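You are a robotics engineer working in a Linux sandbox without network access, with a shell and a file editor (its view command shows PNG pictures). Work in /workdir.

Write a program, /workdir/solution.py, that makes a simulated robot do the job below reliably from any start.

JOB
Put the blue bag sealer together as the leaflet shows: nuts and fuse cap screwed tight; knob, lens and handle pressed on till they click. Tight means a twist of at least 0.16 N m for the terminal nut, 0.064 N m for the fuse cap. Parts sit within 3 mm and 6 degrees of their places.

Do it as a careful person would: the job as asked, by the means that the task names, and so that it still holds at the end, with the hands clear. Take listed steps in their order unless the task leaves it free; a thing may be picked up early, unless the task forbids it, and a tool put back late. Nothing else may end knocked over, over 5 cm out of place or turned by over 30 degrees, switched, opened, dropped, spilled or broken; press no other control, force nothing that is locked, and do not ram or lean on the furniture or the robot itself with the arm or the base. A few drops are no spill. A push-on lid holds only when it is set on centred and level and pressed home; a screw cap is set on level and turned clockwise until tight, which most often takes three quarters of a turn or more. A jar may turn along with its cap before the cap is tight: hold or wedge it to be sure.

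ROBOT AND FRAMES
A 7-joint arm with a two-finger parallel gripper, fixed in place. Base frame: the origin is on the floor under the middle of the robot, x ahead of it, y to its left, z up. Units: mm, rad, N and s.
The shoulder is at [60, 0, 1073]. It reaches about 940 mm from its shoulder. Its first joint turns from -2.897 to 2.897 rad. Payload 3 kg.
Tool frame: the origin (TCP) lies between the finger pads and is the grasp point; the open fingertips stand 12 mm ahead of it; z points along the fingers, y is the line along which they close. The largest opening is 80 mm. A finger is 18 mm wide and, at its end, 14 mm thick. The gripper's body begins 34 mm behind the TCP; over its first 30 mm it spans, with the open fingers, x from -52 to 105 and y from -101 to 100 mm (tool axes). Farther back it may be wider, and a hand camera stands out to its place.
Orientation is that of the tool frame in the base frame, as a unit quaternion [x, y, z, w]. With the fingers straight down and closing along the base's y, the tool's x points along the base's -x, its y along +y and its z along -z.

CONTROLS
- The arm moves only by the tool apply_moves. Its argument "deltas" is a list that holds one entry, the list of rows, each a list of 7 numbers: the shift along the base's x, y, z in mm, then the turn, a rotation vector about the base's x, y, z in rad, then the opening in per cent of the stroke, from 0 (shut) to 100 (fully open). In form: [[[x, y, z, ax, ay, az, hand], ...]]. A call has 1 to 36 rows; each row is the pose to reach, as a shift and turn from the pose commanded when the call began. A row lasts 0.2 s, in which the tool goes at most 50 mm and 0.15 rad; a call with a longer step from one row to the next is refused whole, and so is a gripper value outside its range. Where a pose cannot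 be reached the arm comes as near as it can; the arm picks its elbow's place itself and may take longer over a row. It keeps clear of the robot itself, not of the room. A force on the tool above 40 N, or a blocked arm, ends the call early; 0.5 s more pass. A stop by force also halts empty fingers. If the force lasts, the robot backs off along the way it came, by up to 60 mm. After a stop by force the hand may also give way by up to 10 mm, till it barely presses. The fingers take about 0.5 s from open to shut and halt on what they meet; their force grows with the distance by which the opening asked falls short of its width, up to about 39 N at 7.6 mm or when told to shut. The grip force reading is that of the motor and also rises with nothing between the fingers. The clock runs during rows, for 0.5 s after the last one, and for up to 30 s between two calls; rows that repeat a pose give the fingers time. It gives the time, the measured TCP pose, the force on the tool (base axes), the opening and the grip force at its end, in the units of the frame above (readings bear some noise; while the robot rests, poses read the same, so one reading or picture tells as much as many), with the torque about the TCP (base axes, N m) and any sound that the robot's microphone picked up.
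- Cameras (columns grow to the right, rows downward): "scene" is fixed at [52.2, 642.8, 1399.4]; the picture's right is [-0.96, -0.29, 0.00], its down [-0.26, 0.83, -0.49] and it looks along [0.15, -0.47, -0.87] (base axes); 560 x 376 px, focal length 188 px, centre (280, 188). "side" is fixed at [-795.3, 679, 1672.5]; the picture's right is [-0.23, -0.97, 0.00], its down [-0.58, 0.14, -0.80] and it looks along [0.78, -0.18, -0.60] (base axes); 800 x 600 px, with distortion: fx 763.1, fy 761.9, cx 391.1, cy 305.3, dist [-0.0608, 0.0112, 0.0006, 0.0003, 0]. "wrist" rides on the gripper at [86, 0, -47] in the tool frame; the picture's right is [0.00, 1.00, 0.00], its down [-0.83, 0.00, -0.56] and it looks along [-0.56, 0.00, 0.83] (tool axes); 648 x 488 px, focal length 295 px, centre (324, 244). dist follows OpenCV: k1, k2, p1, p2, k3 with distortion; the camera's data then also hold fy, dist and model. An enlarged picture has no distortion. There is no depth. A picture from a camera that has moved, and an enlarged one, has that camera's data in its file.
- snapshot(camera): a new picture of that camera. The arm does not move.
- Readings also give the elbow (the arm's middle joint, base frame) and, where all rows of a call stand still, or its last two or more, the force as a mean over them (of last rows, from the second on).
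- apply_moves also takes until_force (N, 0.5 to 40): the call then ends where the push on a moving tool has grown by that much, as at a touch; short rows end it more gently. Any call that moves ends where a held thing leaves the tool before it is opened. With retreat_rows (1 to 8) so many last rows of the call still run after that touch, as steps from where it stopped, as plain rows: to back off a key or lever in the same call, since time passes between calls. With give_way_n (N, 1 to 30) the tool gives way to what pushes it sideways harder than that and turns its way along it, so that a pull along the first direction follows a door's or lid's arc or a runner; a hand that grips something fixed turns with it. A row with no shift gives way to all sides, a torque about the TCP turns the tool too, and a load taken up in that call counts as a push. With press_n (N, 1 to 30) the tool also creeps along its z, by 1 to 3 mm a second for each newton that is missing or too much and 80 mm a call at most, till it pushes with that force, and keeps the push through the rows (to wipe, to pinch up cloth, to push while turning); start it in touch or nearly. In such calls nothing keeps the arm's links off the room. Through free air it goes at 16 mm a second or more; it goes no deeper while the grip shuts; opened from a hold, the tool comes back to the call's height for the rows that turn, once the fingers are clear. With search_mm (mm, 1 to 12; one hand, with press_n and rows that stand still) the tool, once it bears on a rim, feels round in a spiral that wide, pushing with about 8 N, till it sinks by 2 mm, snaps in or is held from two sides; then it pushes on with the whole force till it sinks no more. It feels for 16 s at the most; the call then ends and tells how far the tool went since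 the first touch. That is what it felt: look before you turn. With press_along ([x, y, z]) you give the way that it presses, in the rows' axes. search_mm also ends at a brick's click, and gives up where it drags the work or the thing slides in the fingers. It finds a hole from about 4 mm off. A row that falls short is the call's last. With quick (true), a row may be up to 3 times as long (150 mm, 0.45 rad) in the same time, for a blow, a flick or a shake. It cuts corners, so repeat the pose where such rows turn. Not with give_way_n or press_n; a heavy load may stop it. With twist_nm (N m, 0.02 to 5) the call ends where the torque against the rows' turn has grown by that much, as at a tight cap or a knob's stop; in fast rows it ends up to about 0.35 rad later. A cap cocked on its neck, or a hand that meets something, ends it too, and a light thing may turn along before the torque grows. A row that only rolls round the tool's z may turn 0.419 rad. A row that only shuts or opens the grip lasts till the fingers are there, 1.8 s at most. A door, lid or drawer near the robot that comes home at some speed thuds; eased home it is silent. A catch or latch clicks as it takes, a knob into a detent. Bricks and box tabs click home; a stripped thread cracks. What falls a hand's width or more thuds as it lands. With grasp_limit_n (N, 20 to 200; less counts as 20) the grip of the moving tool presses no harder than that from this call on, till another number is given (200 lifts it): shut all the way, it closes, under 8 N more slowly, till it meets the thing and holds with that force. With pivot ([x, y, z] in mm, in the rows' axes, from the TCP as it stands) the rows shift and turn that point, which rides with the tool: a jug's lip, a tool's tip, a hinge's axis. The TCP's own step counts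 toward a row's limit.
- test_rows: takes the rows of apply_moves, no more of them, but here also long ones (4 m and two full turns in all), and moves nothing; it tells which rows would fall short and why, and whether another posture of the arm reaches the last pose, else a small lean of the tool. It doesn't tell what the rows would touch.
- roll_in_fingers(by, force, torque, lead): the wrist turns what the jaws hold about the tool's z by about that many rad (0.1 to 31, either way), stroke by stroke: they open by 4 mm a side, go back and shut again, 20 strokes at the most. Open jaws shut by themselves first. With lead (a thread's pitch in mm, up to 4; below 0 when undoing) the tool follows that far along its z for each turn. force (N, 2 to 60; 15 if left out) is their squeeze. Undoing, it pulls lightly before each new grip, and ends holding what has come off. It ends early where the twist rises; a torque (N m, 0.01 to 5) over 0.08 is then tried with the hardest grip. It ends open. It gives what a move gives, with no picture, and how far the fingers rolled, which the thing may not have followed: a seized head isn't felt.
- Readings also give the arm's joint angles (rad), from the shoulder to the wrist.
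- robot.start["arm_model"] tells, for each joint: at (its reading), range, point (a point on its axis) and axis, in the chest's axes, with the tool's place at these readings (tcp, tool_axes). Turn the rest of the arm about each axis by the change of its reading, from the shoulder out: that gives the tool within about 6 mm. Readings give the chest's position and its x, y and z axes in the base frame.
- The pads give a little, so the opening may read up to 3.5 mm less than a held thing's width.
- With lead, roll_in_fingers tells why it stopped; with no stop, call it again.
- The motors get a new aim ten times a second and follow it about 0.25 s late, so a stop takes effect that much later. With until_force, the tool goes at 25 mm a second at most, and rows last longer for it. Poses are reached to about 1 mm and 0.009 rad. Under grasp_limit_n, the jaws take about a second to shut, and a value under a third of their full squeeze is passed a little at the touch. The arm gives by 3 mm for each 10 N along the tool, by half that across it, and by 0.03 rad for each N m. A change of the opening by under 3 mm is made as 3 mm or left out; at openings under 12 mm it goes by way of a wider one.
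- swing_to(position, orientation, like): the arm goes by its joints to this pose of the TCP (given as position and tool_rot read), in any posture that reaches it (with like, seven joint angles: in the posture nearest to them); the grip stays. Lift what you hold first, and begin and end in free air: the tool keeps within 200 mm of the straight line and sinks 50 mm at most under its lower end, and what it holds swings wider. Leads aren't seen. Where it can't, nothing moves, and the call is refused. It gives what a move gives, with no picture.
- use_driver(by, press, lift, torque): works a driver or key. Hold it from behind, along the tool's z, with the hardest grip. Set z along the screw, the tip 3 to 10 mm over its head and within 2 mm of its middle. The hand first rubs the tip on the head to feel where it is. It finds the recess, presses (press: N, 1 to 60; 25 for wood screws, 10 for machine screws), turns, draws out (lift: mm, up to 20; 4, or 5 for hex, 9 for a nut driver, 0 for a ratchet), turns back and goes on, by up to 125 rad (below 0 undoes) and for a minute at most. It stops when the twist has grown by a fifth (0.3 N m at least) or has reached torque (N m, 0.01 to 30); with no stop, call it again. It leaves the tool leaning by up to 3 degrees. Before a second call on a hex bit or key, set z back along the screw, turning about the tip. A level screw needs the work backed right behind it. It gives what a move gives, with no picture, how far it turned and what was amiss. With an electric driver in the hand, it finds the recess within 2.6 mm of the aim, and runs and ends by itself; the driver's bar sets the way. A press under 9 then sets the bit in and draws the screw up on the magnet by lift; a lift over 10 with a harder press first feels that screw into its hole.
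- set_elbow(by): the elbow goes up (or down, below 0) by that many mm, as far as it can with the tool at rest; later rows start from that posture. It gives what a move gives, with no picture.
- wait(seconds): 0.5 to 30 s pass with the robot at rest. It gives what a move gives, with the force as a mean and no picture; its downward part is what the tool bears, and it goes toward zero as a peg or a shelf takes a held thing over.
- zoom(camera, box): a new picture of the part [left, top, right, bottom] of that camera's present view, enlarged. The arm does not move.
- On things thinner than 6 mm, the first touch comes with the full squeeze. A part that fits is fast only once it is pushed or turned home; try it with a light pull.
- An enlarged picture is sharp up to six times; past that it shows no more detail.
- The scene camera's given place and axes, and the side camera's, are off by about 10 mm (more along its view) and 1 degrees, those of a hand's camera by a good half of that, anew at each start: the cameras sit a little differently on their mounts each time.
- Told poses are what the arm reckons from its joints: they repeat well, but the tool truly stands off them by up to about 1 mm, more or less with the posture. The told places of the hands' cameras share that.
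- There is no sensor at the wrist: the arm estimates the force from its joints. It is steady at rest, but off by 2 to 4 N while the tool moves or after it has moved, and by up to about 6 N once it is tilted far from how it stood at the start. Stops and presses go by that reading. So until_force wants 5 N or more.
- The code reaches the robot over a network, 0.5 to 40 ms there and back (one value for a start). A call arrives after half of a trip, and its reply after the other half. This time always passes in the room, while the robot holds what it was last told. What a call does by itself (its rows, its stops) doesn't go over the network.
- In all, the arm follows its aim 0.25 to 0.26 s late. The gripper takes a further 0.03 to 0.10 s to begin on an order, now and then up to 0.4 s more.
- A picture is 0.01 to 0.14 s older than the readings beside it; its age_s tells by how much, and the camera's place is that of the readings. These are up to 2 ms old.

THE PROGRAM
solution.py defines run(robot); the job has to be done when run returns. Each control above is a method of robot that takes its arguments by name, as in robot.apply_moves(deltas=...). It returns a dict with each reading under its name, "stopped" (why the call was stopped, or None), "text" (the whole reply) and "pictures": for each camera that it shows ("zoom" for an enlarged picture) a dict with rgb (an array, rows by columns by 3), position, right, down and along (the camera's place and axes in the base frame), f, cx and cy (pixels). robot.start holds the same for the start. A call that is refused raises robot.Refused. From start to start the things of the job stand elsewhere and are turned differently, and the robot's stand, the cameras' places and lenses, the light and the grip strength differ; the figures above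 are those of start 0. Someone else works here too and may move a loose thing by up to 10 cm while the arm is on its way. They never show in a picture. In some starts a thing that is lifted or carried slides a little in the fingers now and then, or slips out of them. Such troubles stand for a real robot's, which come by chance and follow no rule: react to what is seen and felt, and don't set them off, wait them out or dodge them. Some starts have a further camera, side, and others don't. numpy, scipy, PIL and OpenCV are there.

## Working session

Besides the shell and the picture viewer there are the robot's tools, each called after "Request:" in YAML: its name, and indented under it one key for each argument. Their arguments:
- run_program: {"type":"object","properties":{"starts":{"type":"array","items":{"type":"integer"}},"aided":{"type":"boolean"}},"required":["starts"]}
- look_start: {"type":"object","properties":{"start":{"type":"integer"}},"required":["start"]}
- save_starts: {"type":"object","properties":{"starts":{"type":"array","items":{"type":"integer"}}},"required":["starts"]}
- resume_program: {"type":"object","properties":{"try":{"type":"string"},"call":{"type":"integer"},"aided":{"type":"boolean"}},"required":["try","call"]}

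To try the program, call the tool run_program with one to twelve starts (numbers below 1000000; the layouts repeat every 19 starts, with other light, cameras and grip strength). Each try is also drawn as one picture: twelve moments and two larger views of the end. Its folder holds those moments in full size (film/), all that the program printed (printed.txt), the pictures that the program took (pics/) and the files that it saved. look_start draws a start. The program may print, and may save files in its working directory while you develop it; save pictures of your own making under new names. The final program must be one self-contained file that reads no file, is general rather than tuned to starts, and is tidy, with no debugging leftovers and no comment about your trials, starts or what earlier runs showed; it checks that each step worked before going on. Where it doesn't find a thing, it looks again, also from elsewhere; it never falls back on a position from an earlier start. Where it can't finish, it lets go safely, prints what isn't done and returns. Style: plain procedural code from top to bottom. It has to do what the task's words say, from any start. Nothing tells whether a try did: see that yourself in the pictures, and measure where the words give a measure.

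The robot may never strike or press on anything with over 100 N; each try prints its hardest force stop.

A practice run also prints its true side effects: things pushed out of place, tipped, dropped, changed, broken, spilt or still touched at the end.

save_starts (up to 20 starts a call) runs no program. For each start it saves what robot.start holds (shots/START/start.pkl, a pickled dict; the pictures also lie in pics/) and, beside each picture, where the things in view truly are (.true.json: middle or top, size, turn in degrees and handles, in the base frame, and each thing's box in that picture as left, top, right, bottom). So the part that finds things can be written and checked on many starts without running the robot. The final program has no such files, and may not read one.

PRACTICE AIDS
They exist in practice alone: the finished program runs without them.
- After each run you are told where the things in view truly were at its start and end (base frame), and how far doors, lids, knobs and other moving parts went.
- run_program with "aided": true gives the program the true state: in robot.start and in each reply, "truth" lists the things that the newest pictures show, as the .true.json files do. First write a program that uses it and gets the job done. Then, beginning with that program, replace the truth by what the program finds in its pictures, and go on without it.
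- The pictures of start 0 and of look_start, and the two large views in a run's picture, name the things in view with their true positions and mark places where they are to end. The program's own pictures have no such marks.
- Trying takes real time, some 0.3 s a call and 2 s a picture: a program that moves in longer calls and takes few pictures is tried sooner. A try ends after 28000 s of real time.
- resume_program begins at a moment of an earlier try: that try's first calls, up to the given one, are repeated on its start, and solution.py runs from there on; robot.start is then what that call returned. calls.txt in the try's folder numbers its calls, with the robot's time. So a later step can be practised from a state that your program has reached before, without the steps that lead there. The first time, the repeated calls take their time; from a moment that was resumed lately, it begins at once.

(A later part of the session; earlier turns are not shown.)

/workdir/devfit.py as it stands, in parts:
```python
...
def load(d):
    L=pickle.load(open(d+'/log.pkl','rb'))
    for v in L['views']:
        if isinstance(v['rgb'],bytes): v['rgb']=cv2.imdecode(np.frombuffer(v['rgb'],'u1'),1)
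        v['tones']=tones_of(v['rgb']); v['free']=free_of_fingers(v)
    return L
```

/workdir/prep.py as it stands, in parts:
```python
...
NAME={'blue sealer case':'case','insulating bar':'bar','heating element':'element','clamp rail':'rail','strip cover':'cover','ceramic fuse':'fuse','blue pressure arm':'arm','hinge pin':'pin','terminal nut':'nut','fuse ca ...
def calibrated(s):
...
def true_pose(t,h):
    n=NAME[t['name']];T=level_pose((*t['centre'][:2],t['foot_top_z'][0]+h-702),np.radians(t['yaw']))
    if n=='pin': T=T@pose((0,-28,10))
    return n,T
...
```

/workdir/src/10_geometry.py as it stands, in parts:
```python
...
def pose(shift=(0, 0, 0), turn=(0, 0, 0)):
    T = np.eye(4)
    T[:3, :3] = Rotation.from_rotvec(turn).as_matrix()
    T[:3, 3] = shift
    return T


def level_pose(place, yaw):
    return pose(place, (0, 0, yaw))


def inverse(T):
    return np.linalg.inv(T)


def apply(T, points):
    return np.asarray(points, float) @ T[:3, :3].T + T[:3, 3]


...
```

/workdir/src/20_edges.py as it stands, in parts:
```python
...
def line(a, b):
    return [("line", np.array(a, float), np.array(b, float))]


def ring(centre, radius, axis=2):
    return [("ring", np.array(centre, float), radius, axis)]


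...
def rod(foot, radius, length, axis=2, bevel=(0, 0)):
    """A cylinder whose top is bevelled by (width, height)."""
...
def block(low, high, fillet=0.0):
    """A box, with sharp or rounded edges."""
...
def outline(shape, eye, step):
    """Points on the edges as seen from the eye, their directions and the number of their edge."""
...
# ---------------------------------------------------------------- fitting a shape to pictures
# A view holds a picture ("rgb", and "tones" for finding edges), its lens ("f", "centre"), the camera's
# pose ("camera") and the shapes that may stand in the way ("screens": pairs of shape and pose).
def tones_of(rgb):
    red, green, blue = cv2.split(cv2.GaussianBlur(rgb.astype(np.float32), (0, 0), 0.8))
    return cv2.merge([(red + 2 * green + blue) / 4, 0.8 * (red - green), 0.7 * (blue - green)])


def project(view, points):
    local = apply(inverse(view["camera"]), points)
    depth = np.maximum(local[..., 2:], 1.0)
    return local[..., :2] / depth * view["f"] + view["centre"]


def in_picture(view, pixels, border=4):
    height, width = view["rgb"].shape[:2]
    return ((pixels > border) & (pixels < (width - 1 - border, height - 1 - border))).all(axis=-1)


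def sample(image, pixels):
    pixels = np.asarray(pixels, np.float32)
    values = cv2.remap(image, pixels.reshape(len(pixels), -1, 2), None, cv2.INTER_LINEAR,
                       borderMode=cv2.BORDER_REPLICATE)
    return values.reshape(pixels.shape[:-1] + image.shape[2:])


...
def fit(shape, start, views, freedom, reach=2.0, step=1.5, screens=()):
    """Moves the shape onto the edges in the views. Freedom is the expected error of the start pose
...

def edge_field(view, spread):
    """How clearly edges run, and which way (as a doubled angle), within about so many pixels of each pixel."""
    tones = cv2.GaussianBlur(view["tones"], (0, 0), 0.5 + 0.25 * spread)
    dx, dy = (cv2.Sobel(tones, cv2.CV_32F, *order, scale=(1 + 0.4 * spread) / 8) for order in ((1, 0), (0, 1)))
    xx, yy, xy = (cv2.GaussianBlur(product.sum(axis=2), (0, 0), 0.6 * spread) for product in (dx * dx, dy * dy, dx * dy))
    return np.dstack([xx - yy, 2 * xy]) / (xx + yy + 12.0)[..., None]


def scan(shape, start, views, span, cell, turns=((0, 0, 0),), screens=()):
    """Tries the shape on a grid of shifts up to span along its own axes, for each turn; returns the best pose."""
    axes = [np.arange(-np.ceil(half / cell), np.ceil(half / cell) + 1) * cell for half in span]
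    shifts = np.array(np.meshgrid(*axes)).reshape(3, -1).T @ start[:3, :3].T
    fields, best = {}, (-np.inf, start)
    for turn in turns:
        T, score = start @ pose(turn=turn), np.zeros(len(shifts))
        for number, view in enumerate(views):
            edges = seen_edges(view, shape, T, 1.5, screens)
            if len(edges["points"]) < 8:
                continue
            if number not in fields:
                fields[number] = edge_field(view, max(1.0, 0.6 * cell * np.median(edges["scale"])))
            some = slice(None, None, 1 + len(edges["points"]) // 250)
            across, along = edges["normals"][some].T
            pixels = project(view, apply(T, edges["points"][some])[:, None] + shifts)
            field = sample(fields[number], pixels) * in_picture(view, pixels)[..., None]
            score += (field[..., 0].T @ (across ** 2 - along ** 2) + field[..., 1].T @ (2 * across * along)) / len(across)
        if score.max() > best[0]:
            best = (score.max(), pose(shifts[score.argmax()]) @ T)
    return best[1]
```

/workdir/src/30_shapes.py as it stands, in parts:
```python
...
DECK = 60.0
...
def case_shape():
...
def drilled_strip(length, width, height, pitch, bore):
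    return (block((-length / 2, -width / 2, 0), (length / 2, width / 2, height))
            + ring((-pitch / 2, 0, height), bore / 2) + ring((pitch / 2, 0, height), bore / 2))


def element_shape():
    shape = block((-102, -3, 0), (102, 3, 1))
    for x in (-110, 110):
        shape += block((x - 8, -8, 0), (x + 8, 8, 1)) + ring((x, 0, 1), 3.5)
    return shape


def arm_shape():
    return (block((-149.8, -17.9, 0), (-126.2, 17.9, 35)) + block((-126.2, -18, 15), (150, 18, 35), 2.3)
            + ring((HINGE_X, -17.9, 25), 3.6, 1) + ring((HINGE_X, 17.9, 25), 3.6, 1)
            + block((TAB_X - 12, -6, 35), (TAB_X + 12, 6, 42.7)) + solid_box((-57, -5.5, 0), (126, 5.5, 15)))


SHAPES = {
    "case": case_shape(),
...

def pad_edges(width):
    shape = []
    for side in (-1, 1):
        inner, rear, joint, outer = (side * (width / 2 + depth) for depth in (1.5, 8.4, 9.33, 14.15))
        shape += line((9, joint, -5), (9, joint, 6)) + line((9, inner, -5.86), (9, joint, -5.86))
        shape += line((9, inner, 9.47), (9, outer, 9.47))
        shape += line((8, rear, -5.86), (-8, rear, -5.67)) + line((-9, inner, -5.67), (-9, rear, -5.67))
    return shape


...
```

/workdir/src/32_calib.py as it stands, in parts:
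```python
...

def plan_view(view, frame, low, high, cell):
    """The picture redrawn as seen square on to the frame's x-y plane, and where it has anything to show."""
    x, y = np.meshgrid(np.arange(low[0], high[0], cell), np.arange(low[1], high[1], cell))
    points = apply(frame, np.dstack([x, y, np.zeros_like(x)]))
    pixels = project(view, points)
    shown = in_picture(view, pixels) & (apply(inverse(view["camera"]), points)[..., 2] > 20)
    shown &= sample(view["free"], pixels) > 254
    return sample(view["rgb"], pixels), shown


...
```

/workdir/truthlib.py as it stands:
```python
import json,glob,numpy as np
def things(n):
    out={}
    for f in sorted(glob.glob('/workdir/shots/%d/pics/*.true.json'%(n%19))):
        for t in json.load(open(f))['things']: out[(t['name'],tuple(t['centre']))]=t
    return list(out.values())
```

View /tmp/m.png

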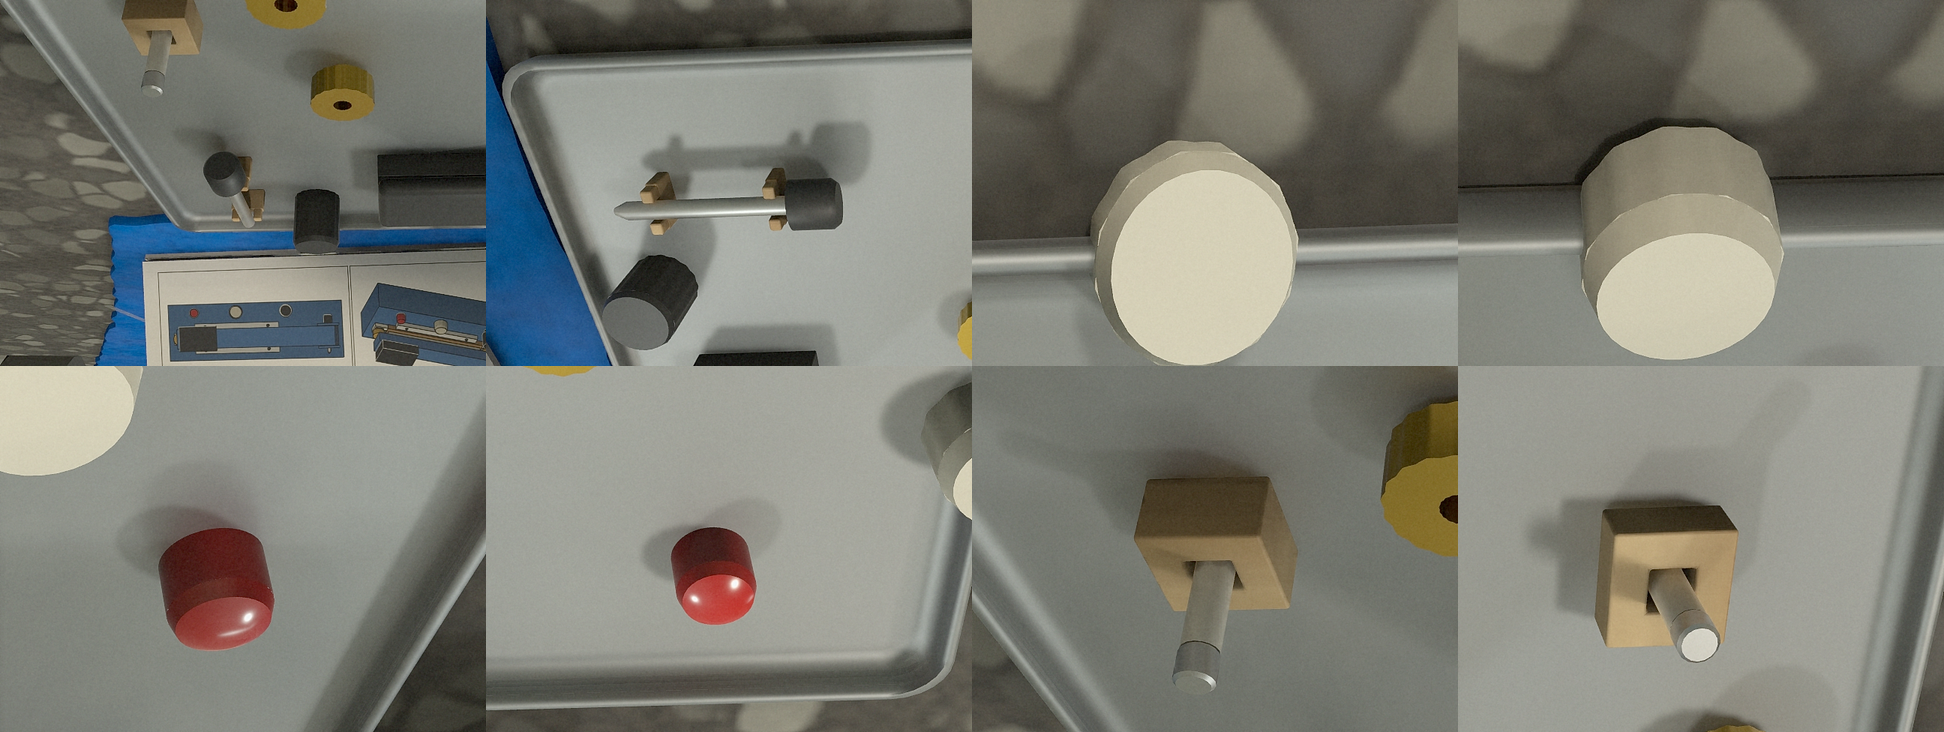

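```bash
cd /workdir
./py - <<'E'
s=open('src/30_shapes.py').read()
a=s.index('SHAPES = {');b=s.index('def pad_edges')
s=s[:a]+'''def lens_shape():
    return rod((0, 0, 0), 8.5, 13.2, bevel=(1.0, 3.5))


def pin_shape():
    return ring((0, -7.5, 0), 6.5, 1) + rod((0, -5.2, 0), 8, 12.7, 1) + rod((0, 7.5, 0), 3, 56, 1, bevel=(1.6, 3.7))


def tray_shape():
    return sum((line((side * 104.6, -105, 13), (side * 104.6, 105, 13))
                + line((-95, side * 114.8, 13), (95, side * 114.8, 13)) for side in (-1, 1)), [])


SHAPES = {
    "case": case_shape(),
    "bar": drilled_strip(240, 22, 8, 220, 7.2),
    "element": element_shape(),
    "nut": rod((0, 0, 3), 11.55, 10) + ring((0, 0, 13), 3.3),
    "cover": block((-95, -14.2, 0), (95, 14.2, 9.7)),
    "rail": drilled_strip(159.8, 13, 9, 120, 5.6),
    "fuse": rod((0, 0, 0), 3.1, 32, bevel=(0.5, 0.5)) + ring((0, 0, 26.3), 3.1) + ring((0, 0, 5.7), 3.1),
    "cap": rod((0, 0, 0), 11.65, 26.9, bevel=(1.15, 2.5)),
    "knob": rod((0, 0, 0), 12.5, 17, bevel=(1.5, 5)),
    "lens": lens_shape(),
    "arm": arm_shape(),
    "pin": pin_shape(),
    "handle": block((-36.1, -23, 0), (36.1, 23, 14.2)) + block((-36.1, -23.2, 9), (36.1, 23.2, 19.4), 5),
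    "tray": tray_shape(),
    "stand": block((-9.7, -9.7, 0), (9.7, 9.7, 12.5), 0.8),
}

# The turn about its upright after which a thing looks the same; 0 for round things.
PERIODS = {"case": 2 * np.pi, "arm": 2 * np.pi, "pin": 2 * np.pi, "stand": np.pi / 2,
           "bar": np.pi, "element": np.pi, "cover": np.pi, "rail": np.pi, "handle": np.pi, "tray": np.pi,
           "nut": 0, "fuse": 0, "cap": 0, "knob": 0, "lens": 0}

# Colours against the picture's grey, as the middle and spread of log green, log red/green and log blue/green.
COLOURS = {
    "blue": ((0.1, -0.35, 0.35), (0.8, 0.2, 0.17)),
    "pale": ((0.8, 0.0, 0.03), (0.5, 0.13, 0.17)),
    "grey": ((0.2, -0.03, 0.05), (0.5, 0.12, 0.12)),
    "black": ((-0.7, -0.03, 0.06), (0.5, 0.14, 0.14)),
    "tan": ((0.4, 0.24, -0.32), (0.7, 0.12, 0.14)),
    "copper": ((-0.2, 0.5, -0.48), (0.9, 0.16, 0.2)),
    "brass": ((0.2, 0.25, -1.0), (0.9, 0.18, 0.35)),
    "red": ((-0.8, 1.4, 0.0), (0.9, 0.5, 0.35)),
}

# What a thing shows from above: colour, height, and patches (x, y, half length, half width, corner radius).
FACES = {
    "case": ("blue", DECK, [(0, 0, 165, 52, 4)]),
    "bar": ("pale", 8, [(0, 0, 120, 11, 1)]),
    "element": ("copper", 1, [(-110, 0, 8, 8, 1), (110, 0, 8, 8, 1)]),
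    "nut": ("brass", 13, [(0, 0, 11.5, 11.5, 11.5)]),
    "cover": ("tan", 9.7, [(0, 0, 95, 14, 1)]),
    "rail": ("pale", 9, [(0, 0, 80, 6.5, 1)]),
    "fuse": ("pale", 29, [(0, 0, 3.1, 3.1, 3.1)]),
    "cap": ("black", 26, [(0, 0, 11.5, 11.5, 11.5)]),
    "knob": ("pale", 16, [(0, 0, 12, 12, 12)]),
    "lens": ("red", 11, [(0, 0, 8.5, 8.5, 8.5)]),
    "arm": ("blue", 35, [(0, 0, 150, 18, 2)]),
    "pin": ("black", 0, [(0, 0, 8, 7.5, 2)]),
    "handle": ("black", 16, [(0, 0, 36, 23, 2)]),
    "tray": ("grey", 13, [(0, 0, 104.6, 114.8, 12)]),
    "stand": ("tan", 12.5, [(0, 0, 9.7, 9.7, 1)]),
}


'''+s[b:]
open('src/30_shapes.py','w').write(s)
s=open('src/32_calib.py').read()
s=s.replace('''def plan_view(view, frame, low, high, cell):
    """The picture redrawn as seen square on to the frame's x-y plane, and where it has anything to show."""''','''def plan_view(view, frame, low, high, cell, layer="rgb"):
    """The picture redrawn as seen square on to the frame's x-y plane, and where it has anything to show."""''').replace('return sample(view["rgb"], pixels), shown','return sample(view[layer], pixels), shown')
open('src/32_calib.py','w').write(s)
s=open('src/20_edges.py').read()
s=s.replace('''def project(view, points):''','''def colours_of(rgb):
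    red, green, blue = cv2.split(np.log(cv2.GaussianBlur(rgb.astype(np.float32), (0, 0), 1.0) + 4))
    colours = cv2.merge([green, red - green, blue - green])
    tint = np.linalg.norm(colours[::4, ::4, 1:], axis=2)
    return colours - np.median(colours[::4, ::4][tint <= max(0.3, np.percentile(tint, 10))], axis=0)


def project(view, points):''').replace('''def edge_field(view, spread):''','''def edge_field(tones, spread):''').replace('cv2.GaussianBlur(view["tones"], (0, 0), 0.5 + 0.25 * spread)','cv2.GaussianBlur(tones, (0, 0), 0.5 + 0.25 * spread)').replace('edge_field(view, max(','edge_field(view["tones"], max(').replace('''("rgb", and "tones" for finding edges)''','''("rgb", with "tones" for edges and "colours")''')
open('src/20_edges.py','w').write(s)
s=open('devfit.py').read()
s=s.replace("v['tones']=tones_of(v['rgb']);","v['tones']=tones_of(v['rgb']); v['colours']=colours_of(v['rgb']);")
open('devfit.py','w').write(s)
E
cat > src/34_finding.py <<'E'


# ---------------------------------------------------------------- finding a thing in pictures

PLAN_CELL = 1.5


def likeness(colours, name):
    middle, spread = COLOURS[FACES[name][0]]
    return np.exp(-0.5 * (((colours - np.float32(middle)) / np.float32(spread)) ** 2).sum(axis=-1))


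def face_mask(name, turn):
    """The thing's top face drawn on a grid of plan cells round its origin, and that grid."""
    patches = FACES[name][2]
    reach = int(max(np.hypot(abs(x) + a, abs(y) + b) for x, y, a, b, _ in patches) / PLAN_CELL) + 3
    grid = np.dstack(np.meshgrid(*[np.arange(-reach, reach + 1) * PLAN_CELL] * 2))
    turned = grid @ level_pose((0, 0, 0), turn)[:2, :2]
    outside = [np.linalg.norm(np.maximum(np.abs(turned - (x, y)) - (a - corner, b - corner), 0), axis=2) - corner
               for x, y, a, b, corner in patches]
    return np.clip(0.5 - np.min(outside, axis=0) / PLAN_CELL, 0, 1).astype(np.float32), grid


def face_size(name):
    return max(np.hypot(abs(x) + a, abs(y) + b) for x, y, a, b, _ in FACES[name][2])


def likely_poses(name, views, frame, area, turn_range, count):
    """Level poses on the frame's x-y plane where both the colour and the outline of the top face show."""
    total, weight = 0.0, 1e-3
    for view in views:
        plans = [plan_view(view, frame @ pose((0, 0, FACES[name][1])), *area, PLAN_CELL, layer)
                 for layer in ("colours", "tones")]
        shown = plans[0][1][..., None].astype(np.float32)
        total = total + shown * np.dstack([likeness(plans[0][0], name), edge_field(plans[1][0], 1.2)])
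        weight = weight + shown
    layers = cv2.split(total / weight)
    step = min(0.3, 6.0 / face_size(name))
    limit = min(turn_range, PERIODS[name] / 2, np.pi / 2) if name != "pin" else 0.0
    turns = np.linspace(-limit, limit, 2 * int(np.ceil(limit / step)) + 1)
    scores = []
    for turn in turns:
        mask = face_mask(name, turn)[0]
        dy, dx = np.gradient(cv2.GaussianBlur(mask, (0, 0), 0.7))
        rim = (dx ** 2 + dy ** 2).sum()
        colour, straight, slanted = (cv2.filter2D(layer, -1, kernel, borderType=cv2.BORDER_CONSTANT) for layer, kernel
                                     in zip(layers, (mask / mask.sum(), (dx ** 2 - dy ** 2) / rim, 2 * dx * dy / rim)))
        scores.append(colour * np.maximum(straight + slanted, 0))
    best, chosen, poses = np.max(scores, axis=0), np.argmax(scores, axis=0), []
    for _ in range(count):
        _, score, _, (column, row) = cv2.minMaxLoc(best)
        if score < 0.01:
            break
        poses.append(frame @ level_pose((*(area[0] + PLAN_CELL * np.array([column, row])), 0), turns[chosen[row, column]]))
        cv2.circle(best, (column, row), int(12 / PLAN_CELL), 0, -1)
    return poses


def colour_share(name, T, views):
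    """How well the thing's top face has its colour, in the view that shows this best."""
    mask, grid = face_mask(name, 0.0)
    points = grid[mask > 0.99]
    points = apply(T, np.c_[points, np.full(len(points), FACES[name][1])][::1 + len(points) // 300])
    shares = [0.0]
    for view in views:
        pixels = project(view, points)
        shown = in_picture(view, pixels) & (sample(view["free"], pixels)[...] > 254)
        if shown.mean() > 0.25:
            shares.append(float(likeness(sample(view["colours"], pixels[shown]), name).mean()))
    return max(shares)


def facing(views, T, count):
    """The views that have the thing nearest to their middle."""
    def off_axis(view):
        local = apply(inverse(view["camera"]), T[:3, 3])
        return np.arctan2(np.linalg.norm(local[:2]), local[2])
    return sorted(views, key=off_axis)[:count]


def pin_down(name, guess, views, span=(6, 6, 4), turn_range=0.03, screens=()):
    """The pose of a thing that lies level near the guess, and how sure that is (0 to 1)."""
    turns = np.zeros((1, 3))
    if PERIODS[name]:
        count = int(np.ceil(turn_range * np.linalg.norm(outline(SHAPES[name], np.ones(3) * 1e3, 9)[0], axis=1).max() / 3))
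        turns = np.outer(np.linspace(-turn_range, turn_range, 2 * count + 1), (0, 0, 1))
    T = scan(SHAPES[name], guess, views, span, 2.0, turns, screens)
    T, share = fit(SHAPES[name], T, views, (3, 3, 3, 0.001, 0.001, 0.03 if PERIODS[name] else 0), screens=screens)
    return T, share * min(1.0, colour_share(name, T, views) / 0.2)


def find(name, views, frame, area, turn_range, taken=()):
    """The best pose for the thing on the frame's x-y plane, away from the places taken, and how sure that is."""
    best = (None, 0.0)
    for guess in likely_poses(name, views, frame, area, turn_range, 4 + len(taken) // 3):
        if any(np.linalg.norm(guess[:2, 3] - place[:2]) < 12 for place in taken):
            continue
        if name == "pin":
            found = [pin_down(name, guess, facing(views, guess, 3), (4, 4, 4), turn_range)]
        else:
            flips = (0, np.pi) if PERIODS[name] > np.pi else (0,)
            found = [pin_down(name, guess @ pose(turn=(0, 0, flip)), facing(views, guess, 3),
                              turn_range=min(0.15, 3 / face_size(name))) for flip in flips]
        best = max([best] + found, key=lambda candidate: candidate[1])
    return best
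E
cat > t_find.py <<'E'
from prep import *
import time,sys
H={'case':0,'bar':12,'element':12,'cover':12,'rail':12,'arm':0,'pin':18,'tray':0}
for s in (20,22,29,34,35,37):
    L,V,m,h=calibrated(s);C=L['case'];o=''
    tr=[true_pose(t,h) for t in things(s) if t['name'] in NAME]
    tr+=[('stand',T) for n,T in tr if n=='fuse']
    for n in ('case','bar','element','cover','rail','arm','nut','stand','cap','knob','lens','pin','handle','tray'):
        t=time.time()
        if n=='case':
            a=np.arctan2(V['h0']['tool'][1,3],V['h0']['tool'][0,3]-60);T,q=find(n,[V['h0'],V['h1']],level_pose((60,0,h),a-np.pi/2),((-600,200),(600,900)),np.pi/2)
        else:
            vs=[V[k] for k in (('s0','s1') if H.get(n)==12 else ('c0','c1') if n=='arm' else ('k0','k1','k2'))]
            area=((-560,-240),(-160,120)) if H.get(n)==12 else ((-250,-240),(250,-40)) if n=='arm' else ((140,-240),(500,120))
            T,q=find(n,vs,C@pose((0,0,H.get(n,3))),area,.3 if H.get(n)==12 else .5 if n in('arm','pin','tray') else np.pi)
        e=[np.linalg.norm(T[:3,3]-G[:3,3]) for k,G in tr if k==n] if T is not None else []
        o+=' %s %.2f %s %.0fs|'%(n,q,'%.1f'%min(e) if e else '?',time.time()-t)
    print(s,o)
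E
./py t_find.py
```

```text
20  case 0.72 1.2 6s| bar 0.86 0.8 1s| element 0.73 0.8 1s| cover 0.90 0.7 1s| rail 0.86 1.2 1s| arm 0.78 0.7 2s| nut 0.87 0.8 0s| stand 0.72 0.9 1s| cap 0.68 1.0 0s| knob 0.68 0.3 0s| lens 0.68 1.3 0s| pin 0.52 1.1 1s| handle 0.71 1.2 1s| tray 0.95 ? 1s|
22  case 0.67 2.0 6s| bar 0.86 0.8 1s| element 0.68 0.9 1s| cover 0.86 0.3 1s| rail 0.81 0.8 1s| arm 0.68 1.0 2s| nut 0.82 1.2 0s| stand 0.74 ? 1s| cap 0.56 1.0 0s| knob 0.64 1.0 0s| lens 0.58 1.3 0s| pin 0.51 1.1 1s| handle 0.70 0.6 1s| tray 0.83 ? 1s|
29  case 0.75 1.2 6s| bar 0.85 0.4 1s| element 0.75 0.4 1s| cover 0.84 0.5 1s| rail 0.87 1.1 1s| arm 0.63 0.4 2s| nut 0.84 0.3 0s| stand 0.82 0.4 1s| cap 0.68 0.9 0s| knob 0.67 0.3 0s| lens 0.80 0.5 0s| pin 0.56 1.4 1s| handle 0.75 1.0 1s| tray 0.87 ? 1s|
34  case 0.23 288.6 6s| bar 0.87 0.3 1s| element 0.79 0.8 1s| cover 0.83 0.8 0s| rail 0.85 1.0 1s| arm 0.74 0.6 2s| nut 0.80 1.0 0s| stand 0.83 ? 1s| cap 0.61 0.6 0s| knob 0.73 1.0 0s| lens 0.80 0.6 0s| pin 0.54 1.9 1s| handle 0.83 0.7 1s| tray 0.84 ? 1s|
35  case 0.71 0.3 6s| bar 0.82 0.8 1s| element 0.72 0.7 1s| cover 0.90 0.7 1s| rail 0.85 1.3 1s| arm 0.68 0.8 2s| nut 0.81 0.7 0s| stand 0.73 0.4 1s| cap 0.74 0.4 0s| knob 0.64 0.3 0s| lens 0.70 0.3 0s| pin 0.52 1.2 1s| handle 0.67 0.7 1s| tray 0.86 ? 1s|
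37  case 0.70 1.7 6s| bar 0.87 1.7 1s| element 0.73 1.2 1s| cover 0.90 1.6 1s| rail 0.85 1.6 1s| arm 0.77 2.0 2s| nut 0.91 1.8 0s| stand 0.81 1.7 1s| cap 0.76 1.4 0s| knob 0.61 1.5 0s| lens 0.77 1.5 0s| pin 0.56 1.8 1s| handle 0.69 1.7 1s| tray 0.95 ? 1s|
```

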